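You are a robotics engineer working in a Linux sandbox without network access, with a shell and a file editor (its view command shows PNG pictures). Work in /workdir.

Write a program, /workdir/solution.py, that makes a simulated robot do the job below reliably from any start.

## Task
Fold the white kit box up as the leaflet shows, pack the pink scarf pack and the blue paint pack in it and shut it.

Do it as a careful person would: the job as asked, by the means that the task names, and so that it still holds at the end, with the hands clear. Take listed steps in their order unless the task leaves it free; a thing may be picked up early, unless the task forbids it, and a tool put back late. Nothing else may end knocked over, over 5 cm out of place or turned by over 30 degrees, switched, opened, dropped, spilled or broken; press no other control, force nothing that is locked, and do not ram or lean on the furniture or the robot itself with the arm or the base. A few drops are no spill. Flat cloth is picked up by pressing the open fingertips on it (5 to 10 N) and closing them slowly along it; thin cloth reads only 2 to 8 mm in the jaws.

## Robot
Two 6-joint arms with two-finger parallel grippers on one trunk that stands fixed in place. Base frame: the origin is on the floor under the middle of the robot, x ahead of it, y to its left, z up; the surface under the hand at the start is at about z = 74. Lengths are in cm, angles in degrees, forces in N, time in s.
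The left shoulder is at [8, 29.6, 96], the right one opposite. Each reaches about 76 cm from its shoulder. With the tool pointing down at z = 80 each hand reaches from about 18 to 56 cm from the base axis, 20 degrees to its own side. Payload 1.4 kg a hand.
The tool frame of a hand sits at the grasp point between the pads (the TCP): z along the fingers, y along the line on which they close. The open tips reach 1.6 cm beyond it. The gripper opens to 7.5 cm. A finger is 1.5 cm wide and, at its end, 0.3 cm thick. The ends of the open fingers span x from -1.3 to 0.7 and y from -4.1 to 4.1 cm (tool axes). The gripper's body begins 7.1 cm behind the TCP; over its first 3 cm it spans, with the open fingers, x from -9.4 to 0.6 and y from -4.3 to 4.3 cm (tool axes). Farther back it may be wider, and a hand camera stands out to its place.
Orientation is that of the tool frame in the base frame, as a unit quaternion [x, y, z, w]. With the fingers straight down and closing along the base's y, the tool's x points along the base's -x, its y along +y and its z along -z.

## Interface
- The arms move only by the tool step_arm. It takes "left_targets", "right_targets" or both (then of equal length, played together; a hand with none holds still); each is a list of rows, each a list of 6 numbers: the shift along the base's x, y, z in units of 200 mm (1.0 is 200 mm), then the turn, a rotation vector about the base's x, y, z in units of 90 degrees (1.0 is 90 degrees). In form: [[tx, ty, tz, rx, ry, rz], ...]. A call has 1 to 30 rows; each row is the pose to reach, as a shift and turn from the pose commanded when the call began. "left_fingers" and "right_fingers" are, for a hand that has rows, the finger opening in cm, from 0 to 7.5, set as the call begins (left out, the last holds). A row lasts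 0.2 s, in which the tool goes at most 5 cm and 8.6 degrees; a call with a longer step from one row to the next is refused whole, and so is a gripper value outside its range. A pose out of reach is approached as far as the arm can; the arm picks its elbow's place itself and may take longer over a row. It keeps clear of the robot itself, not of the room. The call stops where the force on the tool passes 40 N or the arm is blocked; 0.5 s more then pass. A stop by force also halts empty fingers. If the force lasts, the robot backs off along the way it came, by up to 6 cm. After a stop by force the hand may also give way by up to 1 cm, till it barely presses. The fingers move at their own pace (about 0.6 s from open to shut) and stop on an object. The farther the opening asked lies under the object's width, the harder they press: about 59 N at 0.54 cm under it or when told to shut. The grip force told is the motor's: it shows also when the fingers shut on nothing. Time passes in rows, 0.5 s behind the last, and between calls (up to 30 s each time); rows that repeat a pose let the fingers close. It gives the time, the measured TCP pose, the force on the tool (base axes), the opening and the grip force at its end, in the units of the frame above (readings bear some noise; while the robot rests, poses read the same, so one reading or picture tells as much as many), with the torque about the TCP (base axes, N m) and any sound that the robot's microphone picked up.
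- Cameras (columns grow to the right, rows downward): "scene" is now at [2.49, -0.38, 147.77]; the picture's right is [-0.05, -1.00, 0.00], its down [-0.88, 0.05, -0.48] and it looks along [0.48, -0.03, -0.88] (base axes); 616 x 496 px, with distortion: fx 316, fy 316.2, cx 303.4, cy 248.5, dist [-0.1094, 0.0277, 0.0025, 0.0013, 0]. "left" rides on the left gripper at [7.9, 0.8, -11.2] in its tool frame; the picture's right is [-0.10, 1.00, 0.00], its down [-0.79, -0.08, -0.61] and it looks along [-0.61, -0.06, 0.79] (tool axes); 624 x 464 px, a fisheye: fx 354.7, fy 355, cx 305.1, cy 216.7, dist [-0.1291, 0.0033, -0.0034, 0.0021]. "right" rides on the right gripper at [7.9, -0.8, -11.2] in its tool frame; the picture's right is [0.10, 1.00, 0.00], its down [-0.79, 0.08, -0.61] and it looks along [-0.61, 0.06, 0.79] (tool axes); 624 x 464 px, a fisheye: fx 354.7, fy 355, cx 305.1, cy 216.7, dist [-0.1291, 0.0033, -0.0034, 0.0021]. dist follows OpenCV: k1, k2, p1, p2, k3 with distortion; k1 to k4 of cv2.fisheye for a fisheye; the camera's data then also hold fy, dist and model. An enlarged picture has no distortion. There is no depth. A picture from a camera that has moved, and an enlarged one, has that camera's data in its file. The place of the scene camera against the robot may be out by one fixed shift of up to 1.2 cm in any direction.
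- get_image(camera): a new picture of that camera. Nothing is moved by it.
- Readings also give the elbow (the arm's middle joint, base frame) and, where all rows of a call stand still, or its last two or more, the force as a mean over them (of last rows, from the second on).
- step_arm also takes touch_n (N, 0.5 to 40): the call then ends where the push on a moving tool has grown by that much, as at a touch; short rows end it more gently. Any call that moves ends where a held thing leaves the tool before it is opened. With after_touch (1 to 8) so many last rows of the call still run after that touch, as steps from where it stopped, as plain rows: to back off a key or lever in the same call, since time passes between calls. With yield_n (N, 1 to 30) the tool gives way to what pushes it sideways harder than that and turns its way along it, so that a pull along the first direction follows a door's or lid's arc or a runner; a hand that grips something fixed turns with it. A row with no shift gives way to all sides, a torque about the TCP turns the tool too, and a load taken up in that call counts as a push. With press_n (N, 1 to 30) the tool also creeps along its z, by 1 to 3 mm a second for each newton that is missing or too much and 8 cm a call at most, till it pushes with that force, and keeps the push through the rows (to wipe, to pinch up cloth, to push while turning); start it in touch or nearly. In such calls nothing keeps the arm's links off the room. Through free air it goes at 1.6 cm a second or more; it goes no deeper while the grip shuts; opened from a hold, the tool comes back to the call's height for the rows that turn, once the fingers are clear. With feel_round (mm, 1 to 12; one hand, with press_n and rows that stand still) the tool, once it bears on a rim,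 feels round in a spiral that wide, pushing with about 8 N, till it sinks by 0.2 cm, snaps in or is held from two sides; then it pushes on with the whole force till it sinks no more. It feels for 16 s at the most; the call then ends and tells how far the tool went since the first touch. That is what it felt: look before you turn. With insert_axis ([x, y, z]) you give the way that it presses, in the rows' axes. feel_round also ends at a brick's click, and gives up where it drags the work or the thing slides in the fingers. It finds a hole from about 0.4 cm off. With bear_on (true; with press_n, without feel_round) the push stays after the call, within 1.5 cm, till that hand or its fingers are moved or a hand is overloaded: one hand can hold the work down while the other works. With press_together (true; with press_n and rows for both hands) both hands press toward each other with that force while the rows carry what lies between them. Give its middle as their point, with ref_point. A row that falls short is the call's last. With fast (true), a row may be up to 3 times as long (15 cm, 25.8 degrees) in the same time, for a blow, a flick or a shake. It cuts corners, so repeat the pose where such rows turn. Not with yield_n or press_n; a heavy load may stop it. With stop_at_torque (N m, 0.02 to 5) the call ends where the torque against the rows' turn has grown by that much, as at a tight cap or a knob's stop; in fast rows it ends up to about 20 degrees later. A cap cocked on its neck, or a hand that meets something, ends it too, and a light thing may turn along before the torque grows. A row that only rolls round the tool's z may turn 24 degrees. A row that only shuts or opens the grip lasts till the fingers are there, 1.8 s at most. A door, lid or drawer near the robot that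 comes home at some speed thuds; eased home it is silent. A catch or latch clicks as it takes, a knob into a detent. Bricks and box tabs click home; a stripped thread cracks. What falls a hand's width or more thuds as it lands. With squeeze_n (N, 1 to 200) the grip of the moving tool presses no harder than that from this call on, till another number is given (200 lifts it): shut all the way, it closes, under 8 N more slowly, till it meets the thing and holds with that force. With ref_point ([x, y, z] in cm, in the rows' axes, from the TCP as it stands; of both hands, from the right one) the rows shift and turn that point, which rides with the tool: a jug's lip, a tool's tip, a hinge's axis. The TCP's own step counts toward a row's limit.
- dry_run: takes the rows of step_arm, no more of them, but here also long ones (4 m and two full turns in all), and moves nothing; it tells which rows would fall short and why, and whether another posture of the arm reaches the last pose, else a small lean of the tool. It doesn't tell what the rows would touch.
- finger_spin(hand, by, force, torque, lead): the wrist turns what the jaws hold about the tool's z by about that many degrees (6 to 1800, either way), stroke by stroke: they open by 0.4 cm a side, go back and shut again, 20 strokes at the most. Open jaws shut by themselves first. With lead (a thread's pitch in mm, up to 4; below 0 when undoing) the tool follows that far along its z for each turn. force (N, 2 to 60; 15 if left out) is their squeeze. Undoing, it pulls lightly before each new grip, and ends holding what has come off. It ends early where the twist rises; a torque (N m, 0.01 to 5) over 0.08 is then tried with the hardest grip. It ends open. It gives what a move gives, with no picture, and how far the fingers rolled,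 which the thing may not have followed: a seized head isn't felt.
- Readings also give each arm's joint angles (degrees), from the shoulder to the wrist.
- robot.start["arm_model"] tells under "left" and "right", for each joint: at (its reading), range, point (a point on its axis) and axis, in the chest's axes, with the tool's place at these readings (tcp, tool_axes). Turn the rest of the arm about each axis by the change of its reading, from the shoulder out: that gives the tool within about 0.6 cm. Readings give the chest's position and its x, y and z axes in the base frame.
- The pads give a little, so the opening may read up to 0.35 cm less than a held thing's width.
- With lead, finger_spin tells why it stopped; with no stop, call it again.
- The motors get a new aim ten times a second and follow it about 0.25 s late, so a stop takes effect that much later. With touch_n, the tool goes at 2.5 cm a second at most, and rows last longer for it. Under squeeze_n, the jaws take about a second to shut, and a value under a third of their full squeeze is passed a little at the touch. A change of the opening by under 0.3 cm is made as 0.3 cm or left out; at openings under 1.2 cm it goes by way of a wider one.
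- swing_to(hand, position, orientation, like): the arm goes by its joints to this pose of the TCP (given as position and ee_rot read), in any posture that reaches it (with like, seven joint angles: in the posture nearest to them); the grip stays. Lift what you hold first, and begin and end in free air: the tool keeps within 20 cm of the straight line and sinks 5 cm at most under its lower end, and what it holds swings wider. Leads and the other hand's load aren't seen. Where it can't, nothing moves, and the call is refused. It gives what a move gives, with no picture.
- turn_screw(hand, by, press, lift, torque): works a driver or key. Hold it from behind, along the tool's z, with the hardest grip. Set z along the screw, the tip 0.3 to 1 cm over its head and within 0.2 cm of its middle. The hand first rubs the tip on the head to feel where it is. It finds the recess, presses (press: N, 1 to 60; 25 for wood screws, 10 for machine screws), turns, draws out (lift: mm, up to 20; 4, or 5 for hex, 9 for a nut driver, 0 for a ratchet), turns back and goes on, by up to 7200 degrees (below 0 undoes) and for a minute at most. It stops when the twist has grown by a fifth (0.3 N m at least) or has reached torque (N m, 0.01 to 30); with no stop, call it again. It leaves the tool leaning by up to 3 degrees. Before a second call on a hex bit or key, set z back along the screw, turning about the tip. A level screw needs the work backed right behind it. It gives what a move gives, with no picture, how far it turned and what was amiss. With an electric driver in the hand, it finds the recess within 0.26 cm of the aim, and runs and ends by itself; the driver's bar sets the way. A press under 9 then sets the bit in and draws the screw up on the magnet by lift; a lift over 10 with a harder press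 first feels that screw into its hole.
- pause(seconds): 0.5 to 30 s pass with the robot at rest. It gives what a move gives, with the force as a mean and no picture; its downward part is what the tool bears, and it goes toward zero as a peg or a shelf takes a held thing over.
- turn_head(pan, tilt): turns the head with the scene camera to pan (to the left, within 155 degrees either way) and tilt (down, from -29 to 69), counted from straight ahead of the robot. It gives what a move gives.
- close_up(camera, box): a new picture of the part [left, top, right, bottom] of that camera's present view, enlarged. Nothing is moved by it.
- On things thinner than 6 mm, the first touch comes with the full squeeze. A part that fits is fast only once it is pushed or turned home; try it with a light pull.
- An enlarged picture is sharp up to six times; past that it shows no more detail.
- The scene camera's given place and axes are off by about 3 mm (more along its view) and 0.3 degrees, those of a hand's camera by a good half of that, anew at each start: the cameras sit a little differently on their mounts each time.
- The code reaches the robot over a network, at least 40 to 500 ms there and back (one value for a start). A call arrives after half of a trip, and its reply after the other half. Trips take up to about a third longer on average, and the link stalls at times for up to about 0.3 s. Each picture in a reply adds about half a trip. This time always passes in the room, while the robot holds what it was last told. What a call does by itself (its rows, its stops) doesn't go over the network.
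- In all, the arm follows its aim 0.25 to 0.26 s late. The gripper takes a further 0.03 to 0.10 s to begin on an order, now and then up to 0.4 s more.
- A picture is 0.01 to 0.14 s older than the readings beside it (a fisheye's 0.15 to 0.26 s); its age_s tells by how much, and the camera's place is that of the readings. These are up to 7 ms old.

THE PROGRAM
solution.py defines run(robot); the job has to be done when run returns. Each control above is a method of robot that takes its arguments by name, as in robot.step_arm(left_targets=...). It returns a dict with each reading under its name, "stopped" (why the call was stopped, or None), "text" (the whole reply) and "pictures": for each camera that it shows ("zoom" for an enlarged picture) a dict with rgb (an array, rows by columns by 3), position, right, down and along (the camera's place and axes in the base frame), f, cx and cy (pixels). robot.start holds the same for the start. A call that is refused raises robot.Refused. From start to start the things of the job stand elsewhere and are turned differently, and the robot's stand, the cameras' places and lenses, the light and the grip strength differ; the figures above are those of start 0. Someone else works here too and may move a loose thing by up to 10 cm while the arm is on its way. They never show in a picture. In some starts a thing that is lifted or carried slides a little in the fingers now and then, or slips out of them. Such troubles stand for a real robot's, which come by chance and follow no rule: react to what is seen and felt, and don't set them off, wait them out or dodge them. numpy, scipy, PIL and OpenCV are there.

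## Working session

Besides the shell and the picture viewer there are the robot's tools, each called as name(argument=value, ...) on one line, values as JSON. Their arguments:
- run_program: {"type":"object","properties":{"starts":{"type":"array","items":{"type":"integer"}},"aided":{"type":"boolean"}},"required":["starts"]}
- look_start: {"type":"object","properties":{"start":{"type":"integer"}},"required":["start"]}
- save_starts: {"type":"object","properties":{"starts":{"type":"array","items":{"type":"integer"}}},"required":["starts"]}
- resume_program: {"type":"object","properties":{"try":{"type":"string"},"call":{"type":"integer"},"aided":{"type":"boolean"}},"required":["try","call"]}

Start 0 reads:
clock: 0.0
left_position: [36.04, 23.69, 95.1]
left_ee_rot: [-0.001, 1.0, 0.0, 0.0]
left_contact_force: [-0.1, 0.2, -0.5]
left_wrist_torque: [-0.01, 0.03, -0.05]
left_gripper_width: 7.49
left_gripper_force: 0.0
left_joint angles: [10.4, 17.3, 0.0, 91.1, 71.5, 90.0, 10.5]
left_elbow: [15.7, 28.2, 121.22]
right_position: [26.78, -5.25, 95.14]
right_ee_rot: [-0.001, 1.0, 0.001, 0.0]
right_contact_force: [0.4, -0.3, -0.6]
right_wrist_torque: [0.0, -0.02, 0.02]
right_gripper_width: 7.49
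right_gripper_force: 0.0
right_joint angles: [44.5, 17.9, 0.0, 90.3, 71.7, 90.0, 44.4]
right_elbow: [13.18, -22.9, 121.09]
chest position: [0.01, 0.01, 95.99]
chest axes: [[1.0, 0.0, 0.0], [0.0, 1.0, 0.0], [0.0, 0.0, 1.0]]
head pan, tilt: [-3.0, 61.2]
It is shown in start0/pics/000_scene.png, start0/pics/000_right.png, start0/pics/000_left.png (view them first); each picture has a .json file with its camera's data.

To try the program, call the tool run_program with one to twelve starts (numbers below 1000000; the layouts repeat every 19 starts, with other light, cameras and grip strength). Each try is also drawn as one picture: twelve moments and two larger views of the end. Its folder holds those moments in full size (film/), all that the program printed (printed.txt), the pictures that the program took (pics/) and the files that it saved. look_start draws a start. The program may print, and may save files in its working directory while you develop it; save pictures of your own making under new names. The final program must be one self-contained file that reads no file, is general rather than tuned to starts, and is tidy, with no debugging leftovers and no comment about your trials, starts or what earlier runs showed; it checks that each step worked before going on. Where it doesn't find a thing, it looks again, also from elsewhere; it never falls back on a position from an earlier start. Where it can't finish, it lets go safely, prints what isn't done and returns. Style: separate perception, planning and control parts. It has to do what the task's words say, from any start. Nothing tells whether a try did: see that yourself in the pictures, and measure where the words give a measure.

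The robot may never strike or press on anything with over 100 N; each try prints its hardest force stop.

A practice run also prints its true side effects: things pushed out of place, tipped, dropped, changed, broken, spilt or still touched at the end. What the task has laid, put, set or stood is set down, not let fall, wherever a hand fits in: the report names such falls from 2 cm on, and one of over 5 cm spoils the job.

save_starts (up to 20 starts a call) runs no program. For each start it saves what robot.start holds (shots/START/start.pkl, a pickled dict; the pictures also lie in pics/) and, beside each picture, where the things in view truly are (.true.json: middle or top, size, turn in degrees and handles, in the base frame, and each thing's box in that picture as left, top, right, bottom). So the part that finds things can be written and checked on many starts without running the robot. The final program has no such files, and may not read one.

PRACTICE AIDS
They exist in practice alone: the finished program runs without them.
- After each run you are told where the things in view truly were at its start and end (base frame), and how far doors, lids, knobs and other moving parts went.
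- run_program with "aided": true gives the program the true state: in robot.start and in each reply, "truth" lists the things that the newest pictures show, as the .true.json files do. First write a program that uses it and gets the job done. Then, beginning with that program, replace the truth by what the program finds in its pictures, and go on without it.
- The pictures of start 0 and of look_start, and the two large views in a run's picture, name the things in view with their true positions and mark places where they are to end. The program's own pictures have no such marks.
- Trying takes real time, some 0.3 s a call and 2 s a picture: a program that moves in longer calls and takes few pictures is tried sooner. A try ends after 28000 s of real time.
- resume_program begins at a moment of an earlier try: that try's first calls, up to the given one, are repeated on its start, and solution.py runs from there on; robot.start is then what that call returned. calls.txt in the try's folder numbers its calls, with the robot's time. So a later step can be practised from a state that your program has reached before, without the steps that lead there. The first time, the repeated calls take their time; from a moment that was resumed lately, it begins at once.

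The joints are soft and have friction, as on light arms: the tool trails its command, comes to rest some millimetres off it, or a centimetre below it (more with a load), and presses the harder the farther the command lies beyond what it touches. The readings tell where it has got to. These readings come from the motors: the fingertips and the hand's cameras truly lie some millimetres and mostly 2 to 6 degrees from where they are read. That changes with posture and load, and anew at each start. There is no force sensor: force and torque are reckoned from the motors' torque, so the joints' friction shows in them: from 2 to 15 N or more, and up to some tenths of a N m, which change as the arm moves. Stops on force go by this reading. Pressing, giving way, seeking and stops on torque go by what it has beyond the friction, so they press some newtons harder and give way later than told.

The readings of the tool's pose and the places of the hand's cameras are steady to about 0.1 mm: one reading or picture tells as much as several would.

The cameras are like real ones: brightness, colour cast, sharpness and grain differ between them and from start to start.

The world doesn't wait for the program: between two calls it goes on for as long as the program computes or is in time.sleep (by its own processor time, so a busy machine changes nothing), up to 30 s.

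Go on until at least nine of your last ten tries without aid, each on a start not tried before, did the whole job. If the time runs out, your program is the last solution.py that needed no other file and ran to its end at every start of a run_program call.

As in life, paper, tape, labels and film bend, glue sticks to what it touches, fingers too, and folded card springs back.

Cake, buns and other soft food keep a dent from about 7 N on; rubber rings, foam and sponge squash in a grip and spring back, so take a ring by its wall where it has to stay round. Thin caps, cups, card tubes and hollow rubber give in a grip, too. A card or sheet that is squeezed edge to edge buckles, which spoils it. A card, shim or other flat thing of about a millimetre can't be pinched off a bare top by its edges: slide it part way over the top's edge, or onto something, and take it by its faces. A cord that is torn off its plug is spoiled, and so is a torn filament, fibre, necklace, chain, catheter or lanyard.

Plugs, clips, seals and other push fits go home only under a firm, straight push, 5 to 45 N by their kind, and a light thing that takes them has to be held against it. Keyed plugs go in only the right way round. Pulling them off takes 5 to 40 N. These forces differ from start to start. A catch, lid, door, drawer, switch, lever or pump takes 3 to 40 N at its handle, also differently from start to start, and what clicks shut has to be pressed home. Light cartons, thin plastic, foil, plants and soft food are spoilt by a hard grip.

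```bash
cd /workdir; ls -laR . | head -50; cat start0/pics/*.json; nproc; free -g; python3 -c "import numpy, scipy, cv2, PIL; print(numpy.__version__, scipy.__version__, cv2.__version__, PIL.__version__)"
```

```text
.:
total 16
drwxr-xr-x  4 agent agent 4096 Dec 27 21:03 .
drwxr-xr-x 22 root  root  4096 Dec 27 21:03 ..
drwxr-xr-x  2 agent agent 4096 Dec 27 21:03 pics
drwxr-xr-x  3 agent agent 4096 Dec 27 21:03 start0

./pics:
total 8
drwxr-xr-x 2 agent agent 4096 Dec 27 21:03 .
drwxr-xr-x 4 agent agent 4096 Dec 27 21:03 ..

./start0:
total 12
drwxr-xr-x 3 agent agent 4096 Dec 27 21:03 .
drwxr-xr-x 4 agent agent 4096 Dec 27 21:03 ..
drwxr-xr-x 2 agent agent 4096 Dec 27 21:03 pics

./start0/pics:
total 1376
drwxr-xr-x 2 agent agent   4096 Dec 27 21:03 .
drwxr-xr-x 3 agent agent   4096 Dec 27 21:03 ..
-rw-r--r-- 1 agent agent    273 Jan  1  1970 000_left.json
-rw-r--r-- 1 agent agent 456683 Jan  1  1970 000_left.png
-rw-r--r-- 1 agent agent    271 Jan  1  1970 000_right.json
-rw-r--r-- 1 agent agent 431694 Jan  1  1970 000_right.png
-rw-r--r-- 1 agent agent    274 Jan  1  1970 000_scene.json
-rw-r--r-- 1 agent agent 494100 Jan  1  1970 000_scene.png
{"position": [28.17, 24.51, 106.26], "right": [0.0962, 0.9954, -0.0003], "down": [0.7873, -0.0759, 0.612], "along": [0.6091, -0.0592, -0.791], "f": 354.7, "cx": 305.1, "cy": 216.7, "fy": 355.0, "dist": [-0.1291, 0.0033, -0.0034, 0.0021], "model": "fisheye", "age_s": 0.221}{"position": [18.84, -6.04, 106.3], "right": [-0.0982, 0.9951, 0.0004], "down": [0.7871, 0.0774, 0.6119], "along": [0.6089, 0.0604, -0.791], "f": 354.7, "cx": 305.1, "cy": 216.7, "fy": 355.0, "dist": [-0.1291, 0.0033, -0.0034, 0.0021], "model": "fisheye", "age_s": 0.186}{"position": [2.49, -0.38, 147.77], "right": [-0.0527, -0.9986, 0.0], "down": [-0.8754, 0.0462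, -0.4812], "along": [0.4806, -0.0254, -0.8766], "f": 316.0, "cx": 303.4, "cy": 248.5, "fy": 316.2, "dist": [-0.1094, 0.0277, 0.0025, 0.0013, 0], "model": "radial", "age_s": 0.032}2
               total        used        free      shared  buff/cache   available
Mem:               3           0           3           0           0           3
Swap:              0           0           0
2.3.5 1.16.1 4.12.0 12.3.0
```

View /workdir/start0/pics/000_scene.png

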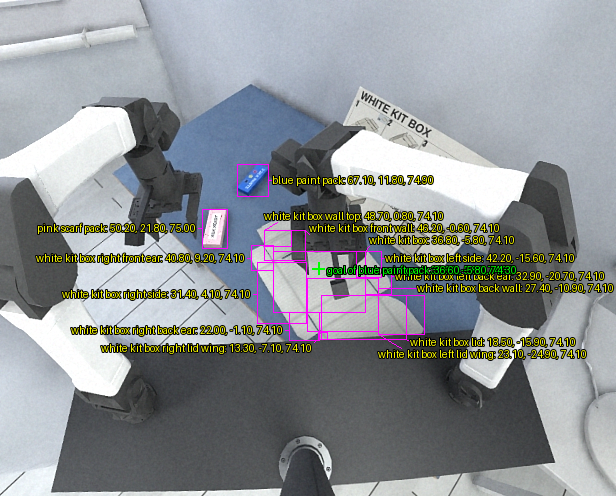

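View /workdir/start0/pics/000_right.png

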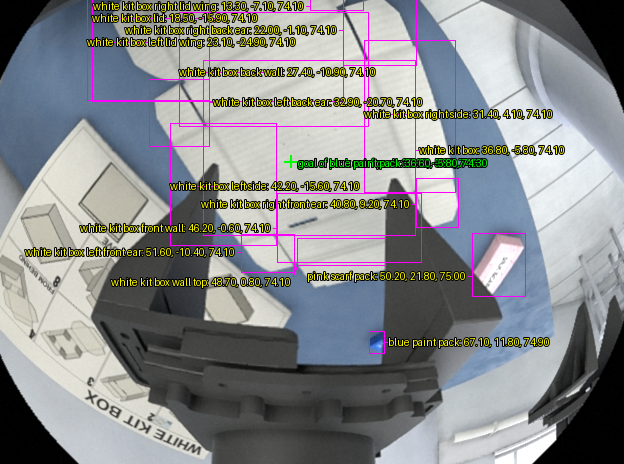

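View /workdir/start0/pics/000_left.png

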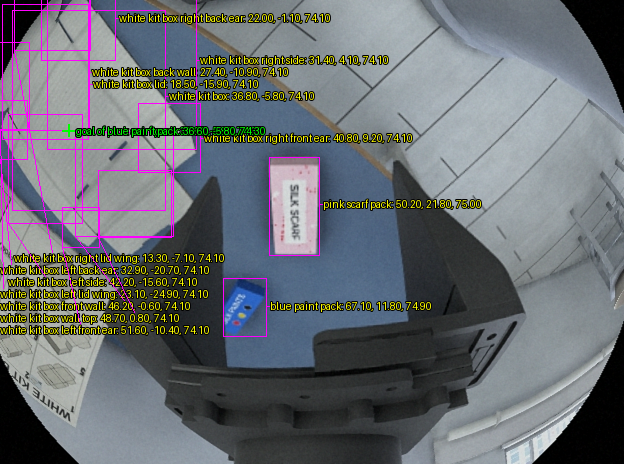

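save_starts(starts=[0,1,2,3,4,5,6,7,8,9,10,11,12,13,14,15,16,17,18])

```text
shots/0: start.pkl, pics/000_scene.true.json, pics/000_right.true.json, pics/000_left.true.json
shots/1: start.pkl, pics/000_scene.true.json, pics/000_right.true.json, pics/000_left.true.json
shots/2: start.pkl, pics/000_scene.true.json, pics/000_right.true.json, pics/000_left.true.json
shots/3: start.pkl, pics/000_scene.true.json, pics/000_right.true.json, pics/000_left.true.json
shots/4: start.pkl, pics/000_scene.true.json, pics/000_right.true.json, pics/000_left.true.json
shots/5: start.pkl, pics/000_scene.true.json, pics/000_right.true.json, pics/000_left.true.json
shots/6: start.pkl, pics/000_scene.true.json, pics/000_right.true.json, pics/000_left.true.json
shots/7: start.pkl, pics/000_scene.true.json, pics/000_right.true.json, pics/000_left.true.json
shots/8: start.pkl, pics/000_scene.true.json, pics/000_right.true.json, pics/000_left.true.json
shots/9: start.pkl, pics/000_scene.true.json, pics/000_right.true.json, pics/000_left.true.json
shots/10: start.pkl, pics/000_scene.true.json, pics/000_right.true.json, pics/000_left.true.json
shots/11: start.pkl, pics/000_scene.true.json, pics/000_right.true.json, pics/000_left.true.json
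shots/12: start.pkl, pics/000_scene.true.json, pics/000_right.true.json, pics/000_left.true.json
shots/13: start.pkl, pics/000_scene.true.json, pics/000_right.true.json, pics/000_left.true.json
shots/14: start.pkl, pics/000_scene.true.json, pics/000_right.true.json, pics/000_left.true.json
shots/15: start.pkl, pics/000_scene.true.json, pics/000_right.true.json, pics/000_left.true.json
shots/16: start.pkl, pics/000_scene.true.json, pics/000_right.true.json, pics/000_left.true.json
shots/17: start.pkl, pics/000_scene.true.json, pics/000_right.true.json, pics/000_left.true.json
shots/18: start.pkl, pics/000_scene.true.json, pics/000_right.true.json, pics/000_left.true.json
```

```bash
cd /workdir; ls shots/0 shots/0/pics; python3 -c "
import json,pickle
d=json.load(open('shots/0/pics/000_scene.true.json'))
print(json.dumps(d)[:6000])
s=pickle.load(open('shots/0/start.pkl','rb'))
for k,v in s.items():
    if k=='pictures':
        for c,p in v.items(): print(c,{a:(b if a!='rgb' else b.shape) for a,b in p.items()})
    else: print(k,v)
"
python3 - <<'E'
from PIL import Image
import glob
ims=[Image.open(f'/workdir/shots/{i}/pics/000_scene.png') for i in range(19)]
for k in range(0,19,6):
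    W=Image.new('RGB',(616*3,496*2))
    for j,im in enumerate(ims[k:k+6]):
        W.paste(im,((j%3)*616,(j//3)*496))
    W.save(f'/tmp/m{k}.png')
E
```

```text
shots/0:
pics
start.pkl

shots/0/pics:
000_left.json
000_left.png
000_left.true.json
000_right.json
000_right.png
000_right.true.json
000_scene.json
000_scene.png
000_scene.true.json
{"time_s": 0.0, "things": [{"name": "white kit box", "centre": [36.8, -5.8, 74.1], "size": [17.3, 16.3, 0.3], "yaw": 119.0, "tilt": 0, "foot_top_z": [74.0, 74.3], "box": [273, 251, 365, 312]}, {"name": "pink scarf pack", "centre": [50.2, 21.8, 75.0], "size": [11.5, 4.8, 2.0], "yaw": -4.0, "tilt": 0, "foot_top_z": [74.0, 76.0], "box": [202, 209, 227, 248]}, {"name": "white kit box inside", "top": [36.6, -5.8, 74.3], "size": [14.6, 12.6], "yaw": 119.0}, {"name": "blue paint pack", "centre": [67.1, 11.8, 74.9], "size": [11.0, 4.0, 1.8], "yaw": 146.0, "tilt": 0, "foot_top_z": [74.0, 75.8], "box": [237, 164, 268, 196]}, {"name": "white kit box back wall", "centre": [27.4, -10.9, 74.1], "moves": "turns", "axis": [-0.48, 0.88, 0.0], "pivot": [29.6, -9.7, 74.1], "now": -0.0, "shut_open": [90.0, 0.0], "box": [307, 278, 378, 331]}, {"name": "white kit box right back ear", "centre": [22.0, -1.1, 74.1], "handles": [[20.3, -2.5, 74.1]], "moves": "turns", "axis": [-0.48, 0.88, 0.0], "pivot": [24.5, 0.3, 74.1], "now": 0.0, "shut_open": [90.0, 0.0], "box": [289, 312, 319, 340]}, {"name": "white kit box right side", "centre": [31.4, 4.1, 74.1], "moves": "turns", "axis": [0.88, 0.48, 0.0], "pivot": [32.6, 1.8, 74.1], "now": 0.0, "shut_open": [90.0, 0.0], "box": [257, 262, 306, 323]}, {"name": "white kit box lid", "centre": [18.5, -15.9, 74.1], "moves": "turns", "axis": [-0.48, 0.88, 0.0], "pivot": [25.2, -12.2, 74.1], "now": 0.0, "shut_open": [90.0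, 0.0], "box": [321, 295, 406, 339]}, {"name": "white kit box right lid wing", "centre": [13.3, -7.1, 74.1], "handles": [[11.5, -6.4, 74.1]], "moves": "turns", "axis": [0.88, 0.48, 0.0], "pivot": [14.5, -8.7, 74.1], "now": 0.0, "shut_open": [90.0, 0.0], "box": [318, 332, 327, 339]}, {"name": "white kit box right front ear", "centre": [40.8, 9.2, 74.1], "handles": [[43.0, 10.0, 74.1]], "moves": "turns", "axis": [0.48, -0.88, 0.0], "pivot": [38.2, 7.9, 74.1], "now": -0.0, "shut_open": [90.0, 0.0], "box": [251, 245, 273, 270]}, {"name": "white kit box left back ear", "centre": [32.9, -20.7, 74.1], "handles": [[30.4, -20.9, 74.1]], "moves": "turns", "axis": [-0.48, 0.88, 0.0], "pivot": [35.4, -19.4, 74.1], "now": 0.0, "shut_open": [90.0, 0.0], "box": [365, 268, 391, 294]}, {"name": "white kit box left side", "centre": [42.2, -15.6, 74.1], "moves": "turns", "axis": [-0.88, -0.48, 0.0], "pivot": [41.0, -13.3, 74.1], "now": 0.0, "shut_open": [90.0, 0.0], "box": [356, 251, 381, 277]}, {"name": "white kit box left lid wing", "centre": [23.1, -24.9, 74.1], "handles": [[22.8, -26.8, 74.1]], "moves": "turns", "axis": [-0.88, -0.48, 0.0], "pivot": [22.4, -23.1, 74.1], "now": 0.0, "shut_open": [90.0, 0.0], "box": [378, 295, 424, 334]}, {"name": "white kit box front wall", "centre": [46.2, -0.6, 74.1], "moves": "turns", "axis": [0.48, -0.88, 0.0], "pivot": [43.9, -1.8, 74.1], "now": -0.0, "shut_open": [90.0, 0.0], "box": [264, 230, 305, 260]}, {"name": "white kit box wall top", "centre": [48.7, 0.8, 74.1], "moves": "turns", "axis": [0.48, -0.88, 0.0], "pivot": [48.4, 0.7, 74.1], "now": -0.0, "shut_open": [90.0, 0.0], "box": [264, 230, 291, 246]}, {"name": "white kit box left front ear", "centre": [51.6, -10.4, 74.1], "handles": [[53.1, -8.4, 74.1]], "moves": "turns", "axis": [0.48, -0.88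, 0.0], "pivot": [49.1, -11.8, 74.1], "now": -0.0, "shut_open": [90.0, 0.0]}]}
stopped None
text clock: 0.0
left_position: [36.04, 23.69, 95.1]
left_ee_rot: [-0.001, 1.0, 0.0, 0.0]
left_contact_force: [-0.1, 0.2, -0.5]
left_wrist_torque: [-0.01, 0.03, -0.05]
left_gripper_width: 7.49
left_gripper_force: 0.0
left_joint angles: [10.4, 17.3, 0.0, 91.1, 71.5, 90.0, 10.5]
left_elbow: [15.7, 28.2, 121.22]
right_position: [26.78, -5.25, 95.14]
right_ee_rot: [-0.001, 1.0, 0.001, 0.0]
right_contact_force: [0.4, -0.3, -0.6]
right_wrist_torque: [0.0, -0.02, 0.02]
right_gripper_width: 7.49
right_gripper_force: 0.0
right_joint angles: [44.5, 17.9, 0.0, 90.3, 71.7, 90.0, 44.4]
right_elbow: [13.18, -22.9, 121.09]
chest position: [0.01, 0.01, 95.99]
chest axes: [[1.0, 0.0, 0.0], [0.0, 1.0, 0.0], [0.0, 0.0, 1.0]]
head pan, tilt: [-3.0, 61.2]
clock 0.0
left_position [36.04, 23.69, 95.1]
left_ee_rot [-0.001, 1.0, 0.0, 0.0]
left_contact_force [-0.1, 0.2, -0.5]
left_wrist_torque [-0.01, 0.03, -0.05]
left_gripper_width 7.49
left_gripper_force 0.0
left_joint angles [10.4, 17.3, 0.0, 91.1, 71.5, 90.0, 10.5]
left_elbow [15.7, 28.2, 121.22]
right_position [26.78, -5.25, 95.14]
right_ee_rot [-0.001, 1.0, 0.001, 0.0]
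right_contact_force [0.4, -0.3, -0.6]
right_wrist_torque [0.0, -0.02, 0.02]
right_gripper_width 7.49
right_gripper_force 0.0
right_joint angles [44.5, 17.9, 0.0, 90.3, 71.7, 90.0, 44.4]
right_elbow [13.18, -22.9, 121.09]
chest position [0.01, 0.01, 95.99]
chest axes [[1.0, 0.0, 0.0], [0.0, 1.0, 0.0], [0.0, 0.0, 1.0]]
head pan, tilt [-3.0, 61.2]
scene {'position': array([  2.49,  -0.38, 147.77]), 'right': array([-0.0527, -0.9986,  0.    ]), 'down': array([-0.8754,  0.0462, -0.4812]), 'along': array([ 0.4806, -0.0254, -0.8766]), 'f': 316.0, 'cx': 303.4, 'cy': 248.5, 'fy': 316.2, 'dist': array([-0.1094,  0.0277,  0.0025,  0.0013,  0.    ]), 'model': 'radial', 'age_s': 0.032, 'rgb': (496, 616, 3)}
right {'position': array([ 18.84,  -6.04, 106.3 ]), 'right': array([-9.820e-02,  9.951e-01,  4.000e-04]), 'down': array([0.7871, 0.0774, 0.6119]), 'along': array([ 0.6089,  0.0604, -0.791 ]), 'f': 354.7, 'cx': 305.1, 'cy': 216.7, 'fy': 355.0, 'dist': array([-0.1291,  0.0033, -0.0034,  0.0021]), 'model': 'fisheye', 'age_s': 0.186, 'rgb': (464, 624, 3)}
left {'position': array([ 28.17,  24.51, 106.26]), 'right': array([ 9.620e-02,  9.954e-01, -3.000e-04]), 'down': array([ 0.7873, -0.0759,  0.612 ]), 'along': array([ 0.6091, -0.0592, -0.791 ]), 'f': 354.7, 'cx': 305.1, 'cy': 216.7, 'fy': 355.0, 'dist': array([-0.1291,  0.0033, -0.0034,  0.0021]), 'model': 'fisheye', 'age_s': 0.221, 'rgb': (464, 624, 3)}
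arm_model {'left': {'at': [10.39, 17.34, 0.0, 91.13, 71.49, 90.04, 10.47], 'range': [[-148.0, 173.0], [-88.0, 118.0], [0.0, 0.0], [2.0, 175.0], [-88.0, 88.0], [2.0, 178.0], [-118.0, 118.0]], 'point': [[6.0, 30.0, -4.09], [7.97, 29.64, 0.0], [7.97, 29.64, 0.0], [15.71, 28.22, 25.2], [40.43, 23.69, 23.13], [44.32, 22.98, 15.73], [40.44, 23.69, 12.2]], 'axis': [[0.0, 0.0, -1.0], [0.1803, 0.9836, 0.0], [0.0, 0.0, 0.0], [0.1803, 0.9836, 0.0], [0.1803, 0.9836, 0.0], [0.9836, -0.1803, 0.0006], [-0.0008, -0.0006, 1.0]], 'slides': [False, False, False, False, False, False, False], 'tcp': [36.05, 23.69, -0.9], 'tool_axes': [[-1.0, -0.0015, -0.0008], [-0.0015, 1.0, 0.0006], [0.0008, 0.0006, -1.0]]}, 'right': {'at': [44.47, 17.89, 0.0, 90.32, 71.71, 89.96, 44.41], 'range': [[-148.0, 173.0], [-88.0, 118.0], [0.0, 0.0], [2.0, 175.0], [-88.0, 88.0], [2.0, 178.0], [-118.0, 118.0]], 'point': [[6.0, -30.0, -4.09], [7.43, -28.6, 0.0], [7.43, -28.6, 0.0], [13.21, -22.92, 25.12], [31.16, -5.3, 23.17], [33.99, -2.53, 15.77], [31.17, -5.29, 12.24]], 'axis': [[0.0, 0.0, 1.0], [-0.7005, 0.7136, 0.0], [0.0, 0.0, 0.0], [-0.7005, 0.7136, 0.0], [-0.7005, 0.7136, 0.0], [-0.7136, -0.7005, -0.0015], [0.0005, 0.0016, -1.0]], 'slides': [False, False, False, False, False, False, False], 'tcp': [26.78, -5.27, -0.86], 'tool_axes': [[-1.0, -0.001, -0.0005], [-0.001, 1.0, 0.0016], [0.0005, 0.0016, -1.0]]}}
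```

View /tmp/m0.png

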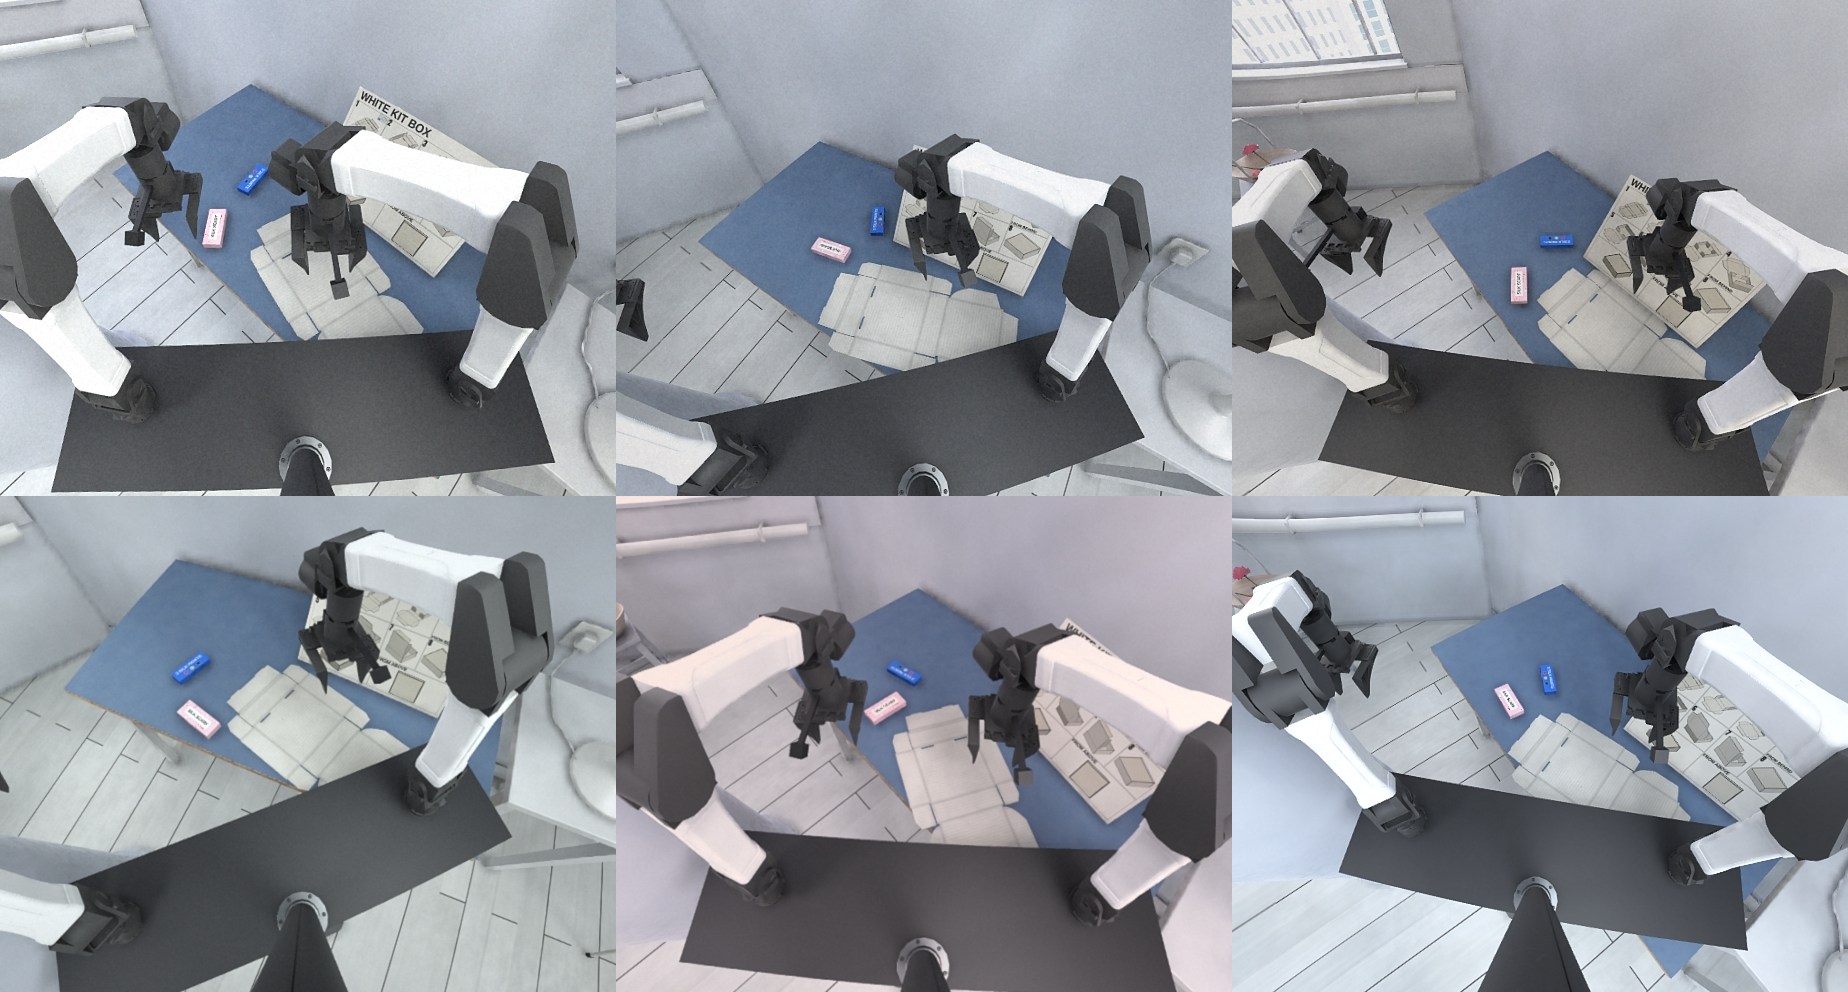

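```bash
cd /workdir; python3 - <<'E'
import json,pickle,numpy as np
for i in range(19):
    T={}
    for c in ['scene','left','right']:
        for t in json.load(open(f'shots/{i}/pics/000_{c}.true.json'))['things']:
            T[t['name']]=t
    s=pickle.load(open(f'shots/{i}/start.pkl','rb'))
    b=T['white kit box']
    def g(n):
        t=T.get(n)
        return (t['centre'],t['size'],t['yaw']) if t else None
    print(i,b['centre'],b['size'],b['yaw'],T['white kit box inside']['size'],'| pink',g('pink scarf pack'),'| blue',g('blue paint pack'))
    print('     L',s['left_position'],s['left_ee_rot'],'R',s['right_position'],s['right_ee_rot'],s['chest position'],s['head pan, tilt'], [n for n in T if not n.startswith('white kit box') and 'pack' not in n])
E
```

```text
0 [36.8, -5.8, 74.1] [17.3, 16.3, 0.3] 119.0 [14.6, 12.6] | pink ([50.2, 21.8, 75.0], [11.5, 4.8, 2.0], -4.0) | blue ([67.1, 11.8, 74.9], [11.0, 4.0, 1.8], 146.0)
     L [36.04, 23.69, 95.1] [-0.001, 1.0, 0.0, 0.0] R [26.78, -5.25, 95.14] [-0.001, 1.0, 0.001, 0.0] [0.01, 0.01, 95.99] [-3.0, 61.2] []
1 [34.0, -1.7, 74.1] [17.3, 16.3, 0.3] 152.0 [14.6, 12.6] | pink ([58.5, 13.2, 75.0], [11.5, 4.8, 2.0], 55.0) | blue ([66.4, -2.8, 74.9], [11.0, 4.0, 1.8], -13.0)
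     L [32.14, 52.94, 95.25] [-0.001, 1.0, 0.008, 0.0] R [30.74, -13.05, 97.67] [0.001, 1.0, 0.002, -0.001] [0.01, 0.01, 96.0] [-13.9, 55.7] ['kit box leaflet']
2 [30.8, -15.2, 74.1] [17.3, 16.3, 0.3] 140.0 [14.6, 12.6] | pink ([40.7, 10.3, 75.0], [11.5, 4.8, 2.0], 8.0) | blue ([58.4, 0.1, 74.9], [11.0, 4.0, 1.8], 98.0)
     L [28.04, 43.59, 98.98] [0.001, 1.0, 0.004, 0.002] R [32.81, -21.95, 95.15] [0.001, 1.0, 0.001, 0.0] [0.01, 0.01, 96.0] [6.2, 55.0] ['kit box leaflet']
3 [37.0, -15.9, 74.1] [17.3, 16.3, 0.3] 117.0 [14.6, 12.6] | pink ([47.4, 8.2, 75.0], [11.5, 4.8, 2.0], -151.0) | blue ([64.7, 6.3, 74.9], [11.0, 4.0, 1.8], -66.0)
     L [35.68, 47.97, 95.04] [-0.003, 1.0, 0.006, 0.001] R [31.68, -23.54, 95.15] [0.0, 1.0, 0.002, 0.001] [0.01, 0.01, 96.0] [-21.9, 66.6] ['kit box leaflet']
4 [38.9, -5.9, 74.1] [17.3, 16.3, 0.3] 109.0 [14.6, 12.6] | pink ([56.4, 13.9, 75.0], [11.5, 4.8, 2.0], -49.0) | blue ([70.2, 9.5, 74.9], [11.0, 4.0, 1.8], 57.0)
     L [33.8, 19.88, 95.04] [-0.001, 1.0, 0.001, -0.01] R [30.87, -12.38, 95.17] [-0.002, 1.0, 0.001, -0.003] [0.03, -0.01, 96.01] [2.9, 60.2] []
5 [29.2, -6.3, 74.1] [17.3, 16.3, 0.3] 153.0 [14.6, 12.6] | pink ([47.8, 17.4, 75.0], [11.5, 4.8, 2.0], -142.0) | blue ([58.3, 6.4, 74.9], [11.0, 4.0, 1.8], -163.0)
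     L [32.11, 53.0, 95.13] [0.0, 1.0, 0.006, 0.0] R [29.64, -15.27, 98.01] [0.001, 1.0, 0.0, -0.003] [-0.01, 0.01, 96.01] [9.4, 65.6] ['kit box leaflet']
6 [32.1, -19.9, 74.1] [17.3, 16.3, 0.3] 111.0 [14.6, 12.6] | pink ([49.9, 10.9, 75.0], [11.5, 4.8, 2.0], 33.0) | blue ([59.4, 4.5, 74.9], [11.0, 4.0, 1.8], 163.0)
     L [36.79, 46.23, 94.97] [0.0, 1.0, 0.008, 0.003] R [32.59, -22.2, 99.08] [0.001, 1.0, 0.002, -0.001] [0.01, -0.03, 96.01] [-19.9, 62.8] []
7 [36.0, -9.8, 74.1] [17.3, 16.3, 0.3] 112.0 [14.6, 12.6] | pink ([51.8, 14.3, 75.0], [11.5, 4.8, 2.0], 13.0) | blue ([72.9, 7.3, 74.9], [11.0, 4.0, 1.8], -24.0)
     L [32.48, 52.49, 95.13] [-0.001, 1.0, 0.004, 0.003] R [30.12, -14.45, 99.16] [0.002, 1.0, 0.001, -0.002] [0.01, -0.01, 96.0] [1.2, 62.4] []
8 [32.1, 0.0, 74.1] [17.3, 16.3, 0.3] 148.0 [14.6, 12.6] | pink ([39.0, 31.5, 75.0], [11.5, 4.8, 2.0], 95.0) | blue ([49.5, 24.0, 74.9], [11.0, 4.0, 1.8], -176.0)
     L [30.78, 24.97, 95.17] [-0.001, 1.0, 0.004, 0.002] R [27.17, -2.87, 95.09] [-0.001, 1.0, -0.003, 0.001] [-0.0, -0.0, 96.0] [12.1, 63.9] []
9 [29.9, -9.0, 74.1] [17.3, 16.3, 0.3] 126.0 [14.6, 12.6] | pink ([54.0, -4.5, 75.0], [11.5, 4.8, 2.0], -121.0) | blue ([65.8, 5.1, 74.9], [11.0, 4.0, 1.8], -11.0)
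     L [27.67, 44.21, 99.39] [0.0, 1.0, 0.006, 0.001] R [33.36, -21.07, 95.16] [0.001, 1.0, 0.003, 0.0] [0.01, -0.01, 96.0] [5.1, 65.0] ['kit box leaflet']
10 [31.9, -9.0, 74.1] [17.3, 16.3, 0.3] 132.0 [14.6, 12.6] | pink ([59.5, -1.1, 75.0], [11.5, 4.8, 2.0], -75.0) | blue ([67.4, 8.6, 74.9], [11.0, 4.0, 1.8], 153.0)
     L [31.65, 10.86, 95.26] [0.001, 1.0, -0.006, 0.003] R [30.18, -14.18, 99.74] [-0.001, 1.0, 0.0, -0.003] [0.01, -0.01, 96.0] [-1.3, 61.6] []
11 [34.6, -14.5, 74.1] [17.3, 16.3, 0.3] 130.0 [14.6, 12.6] | pink ([57.3, 13.0, 75.0], [11.5, 4.8, 2.0], 72.0) | blue ([62.9, -2.5, 74.9], [11.0, 4.0, 1.8], -33.0)
     L [35.8, 48.39, 95.04] [-0.001, 1.0, 0.008, 0.002] R [28.49, -17.31, 101.08] [0.0, 1.0, 0.002, -0.001] [-0.01, 0.0, 95.99] [-11.5, 63.8] ['kit box leaflet']
12 [34.9, -14.7, 74.1] [17.3, 16.3, 0.3] 145.0 [14.6, 12.6] | pink ([44.5, 11.6, 75.0], [11.5, 4.8, 2.0], -174.0) | blue ([68.9, 2.8, 74.9], [11.0, 4.0, 1.8], -53.0)
     L [34.45, 50.21, 94.94] [-0.001, 1.0, 0.007, 0.001] R [29.96, -14.74, 97.32] [0.001, 1.0, 0.002, 0.0] [-0.0, -0.01, 96.0] [-5.8, 60.3] []
13 [43.2, -8.0, 74.1] [17.3, 16.3, 0.3] 135.0 [14.6, 12.6] | pink ([57.3, 15.2, 75.0], [11.5, 4.8, 2.0], 109.0) | blue ([69.4, 18.1, 74.9], [11.0, 4.0, 1.8], 127.0)
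     L [34.26, 19.55, 95.15] [-0.001, 1.0, -0.003, -0.001] R [30.91, -12.59, 95.19] [0.001, 1.0, 0.003, 0.0] [0.0, -0.02, 95.99] [2.0, 57.6] []
14 [33.3, -6.2, 74.1] [17.3, 16.3, 0.3] 134.0 [14.6, 12.6] | pink ([64.7, 3.0, 75.0], [11.5, 4.8, 2.0], -89.0) | blue ([49.1, 15.5, 74.9], [11.0, 4.0, 1.8], -66.0)
     L [34.98, 18.4, 95.2] [-0.001, 1.0, 0.002, 0.001] R [29.27, -15.85, 102.5] [-0.001, 1.0, 0.004, -0.001] [-0.0, -0.01, 96.01] [8.0, 62.2] []
15 [33.1, -10.5, 74.1] [17.3, 16.3, 0.3] 149.0 [14.6, 12.6] | pink ([52.5, 17.9, 75.0], [11.5, 4.8, 2.0], -120.0) | blue ([62.3, 0.6, 74.9], [11.0, 4.0, 1.8], 29.0)
     L [27.31, 45.19, 99.98] [0.0, 1.0, 0.005, 0.0] R [37.61, -21.68, 95.1] [0.0, 1.0, 0.001, -0.007] [0.01, -0.01, 96.0] [-4.1, 62.5] ['kit box leaflet']
16 [40.0, -0.3, 74.1] [17.3, 16.3, 0.3] 141.0 [14.6, 12.6] | pink ([65.1, -1.8, 75.0], [11.5, 4.8, 2.0], 87.0) | blue ([65.9, 16.3, 74.9], [11.0, 4.0, 1.8], -165.0)
     L [35.38, 17.38, 95.15] [0.0, 1.0, -0.003, -0.003] R [31.59, -10.53, 95.15] [-0.001, 1.0, 0.003, -0.001] [-0.01, -0.01, 96.0] [-0.4, 59.6] []
17 [40.6, -11.1, 74.1] [17.3, 16.3, 0.3] 134.0 [14.6, 12.6] | pink ([56.7, 20.4, 75.0], [11.5, 4.8, 2.0], -134.0) | blue ([67.7, 12.8, 74.9], [11.0, 4.0, 1.8], -138.0)
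     L [32.81, 52.79, 95.21] [-0.002, 1.0, 0.007, -0.001] R [30.81, -12.74, 98.49] [0.0, 1.0, 0.002, -0.002] [0.01, -0.01, 95.98] [1.5, 54.4] []
18 [36.9, -14.7, 74.1] [17.3, 16.3, 0.3] 117.0 [14.6, 12.6] | pink ([48.3, 10.6, 75.0], [11.5, 4.8, 2.0], 59.0) | blue ([69.1, 6.1, 74.9], [11.0, 4.0, 1.8], 4.0)
     L [28.21, 43.96, 98.98] [-0.002, 1.0, 0.005, 0.002] R [28.24, -17.73, 101.92] [0.0, 1.0, 0.002, -0.002] [-0.02, -0.0, 96.0] [-11.1, 63.1] []
```

View /tmp/m6.png

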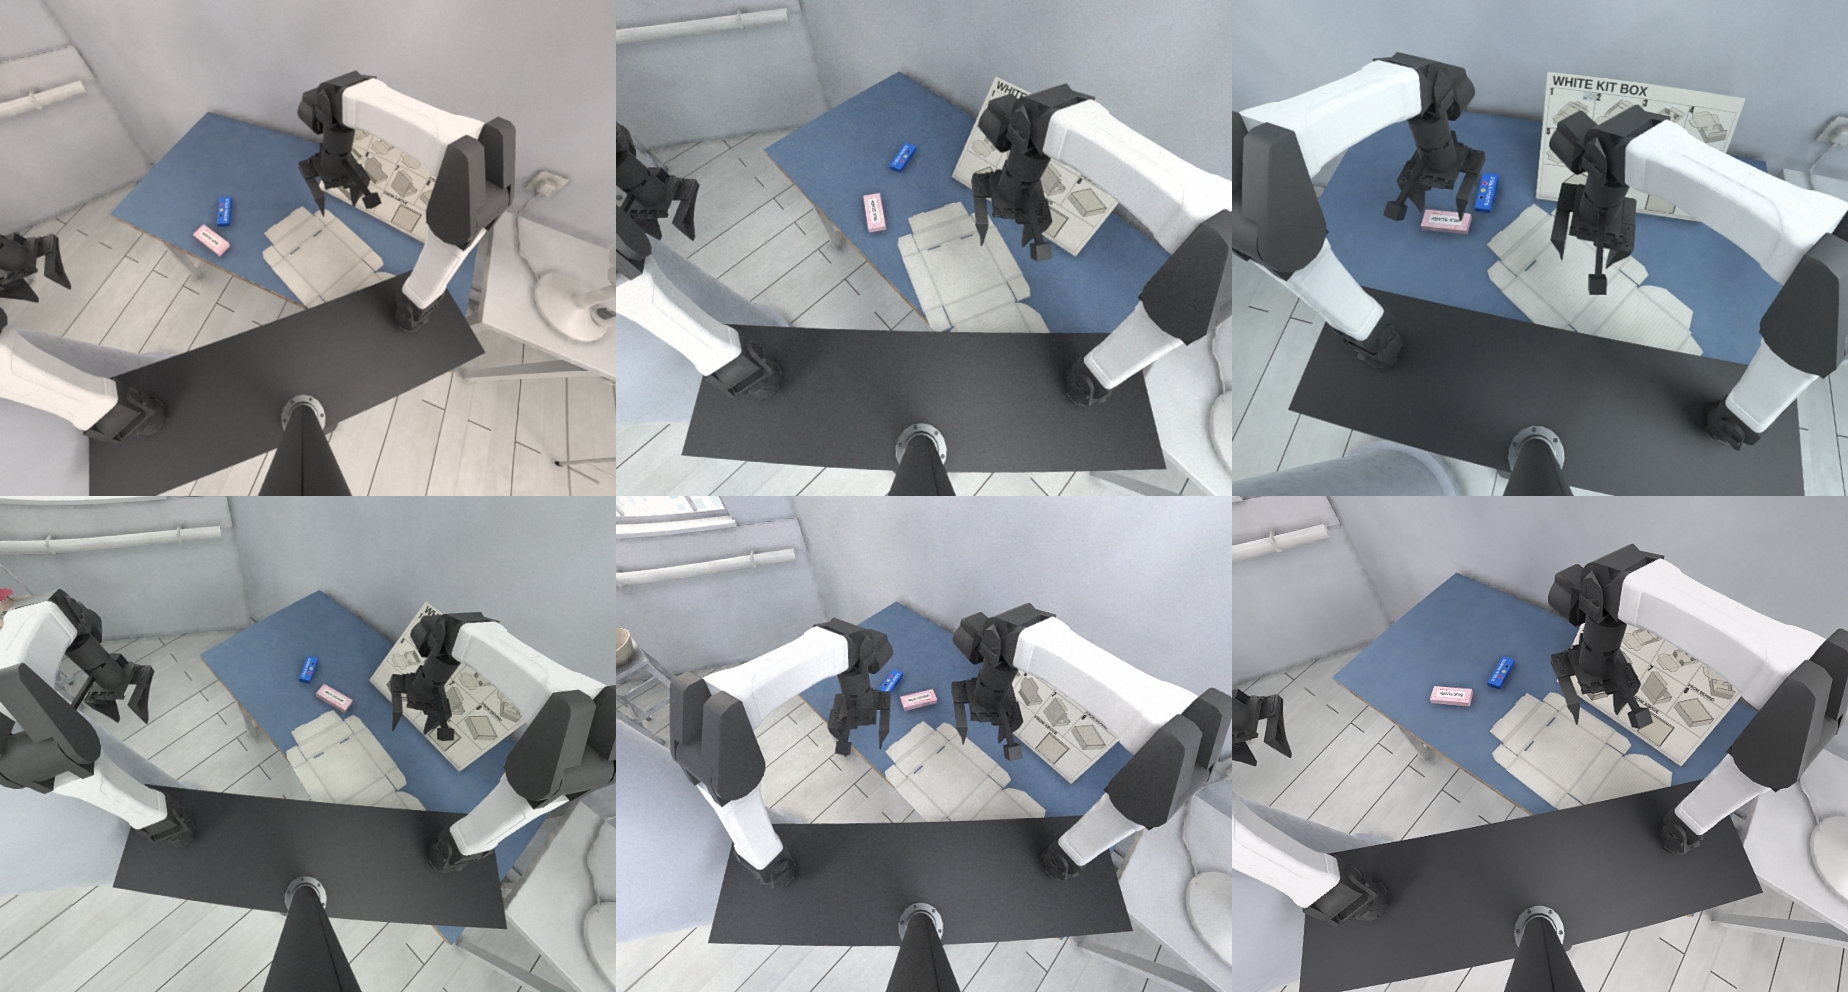

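View /tmp/m12.png

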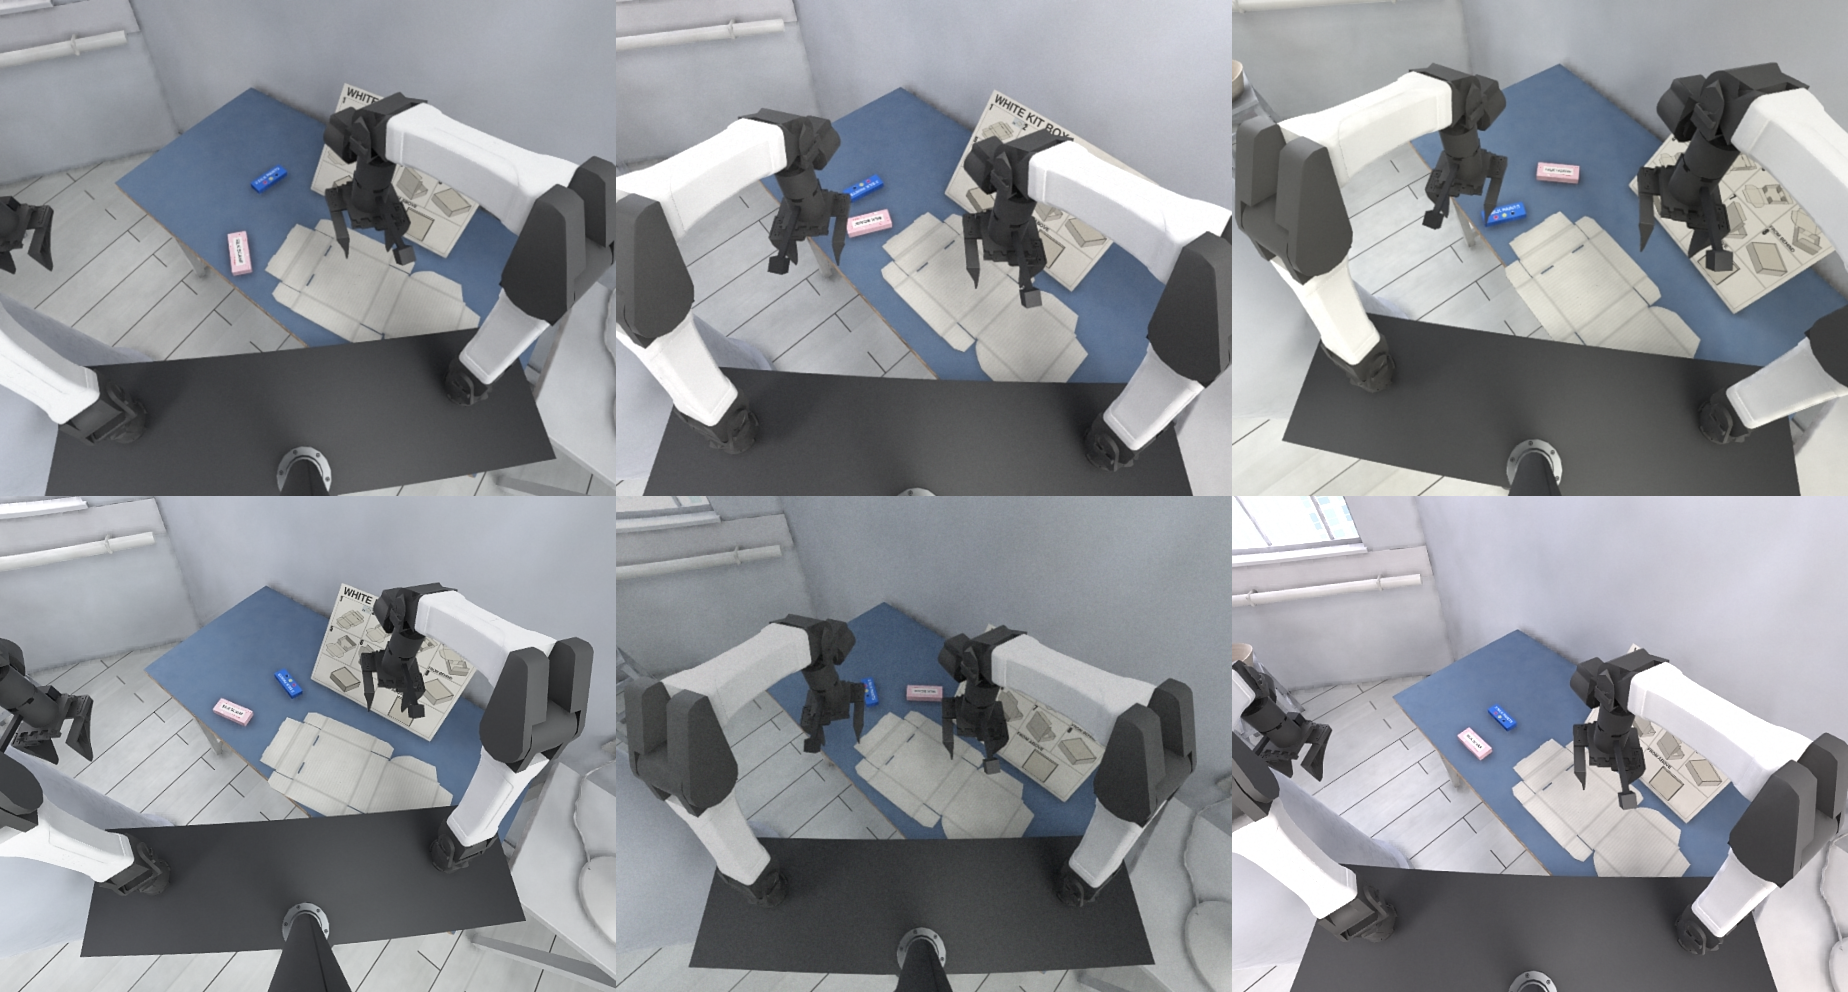

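```bash
cd /workdir; cat > solution.py <<'E'
import numpy as np, json
from PIL import Image
def run(robot):
    s=robot.start
    print(json.dumps(s.get('truth'))[:3000])
    def mv(hand,d):
        n=int(np.ceil(np.linalg.norm(d)/4.5))
        rows=[list(np.array(d)/20*(i+1)/n)+[0,0,0] for i in range(n)]
        return robot.step_arm(**{hand+'_targets':rows})
    p=np.array(s['right_position'])
    r=mv('right',np.array([28,-48,105])-p)
    print(r['text']); print(r.keys()); print(r['pictures'].keys())
    r=robot.turn_head(pan=-25,tilt=52)
    print(r['text']); print(r['pictures'].keys())
    r=robot.get_image(camera='scene')
    print(r['text'])
    for b in [[230,100,450,280],[230,100,340,190],[340,100,450,190],[230,180,340,270],[340,180,450,270]]:
        r=robot.close_up(camera='scene',box=b)
        print(r['text'],{k:(v if k!='rgb' else v.shape) for k,v in r['pictures']['zoom'].items()})
E
```

```text
(no output)
```

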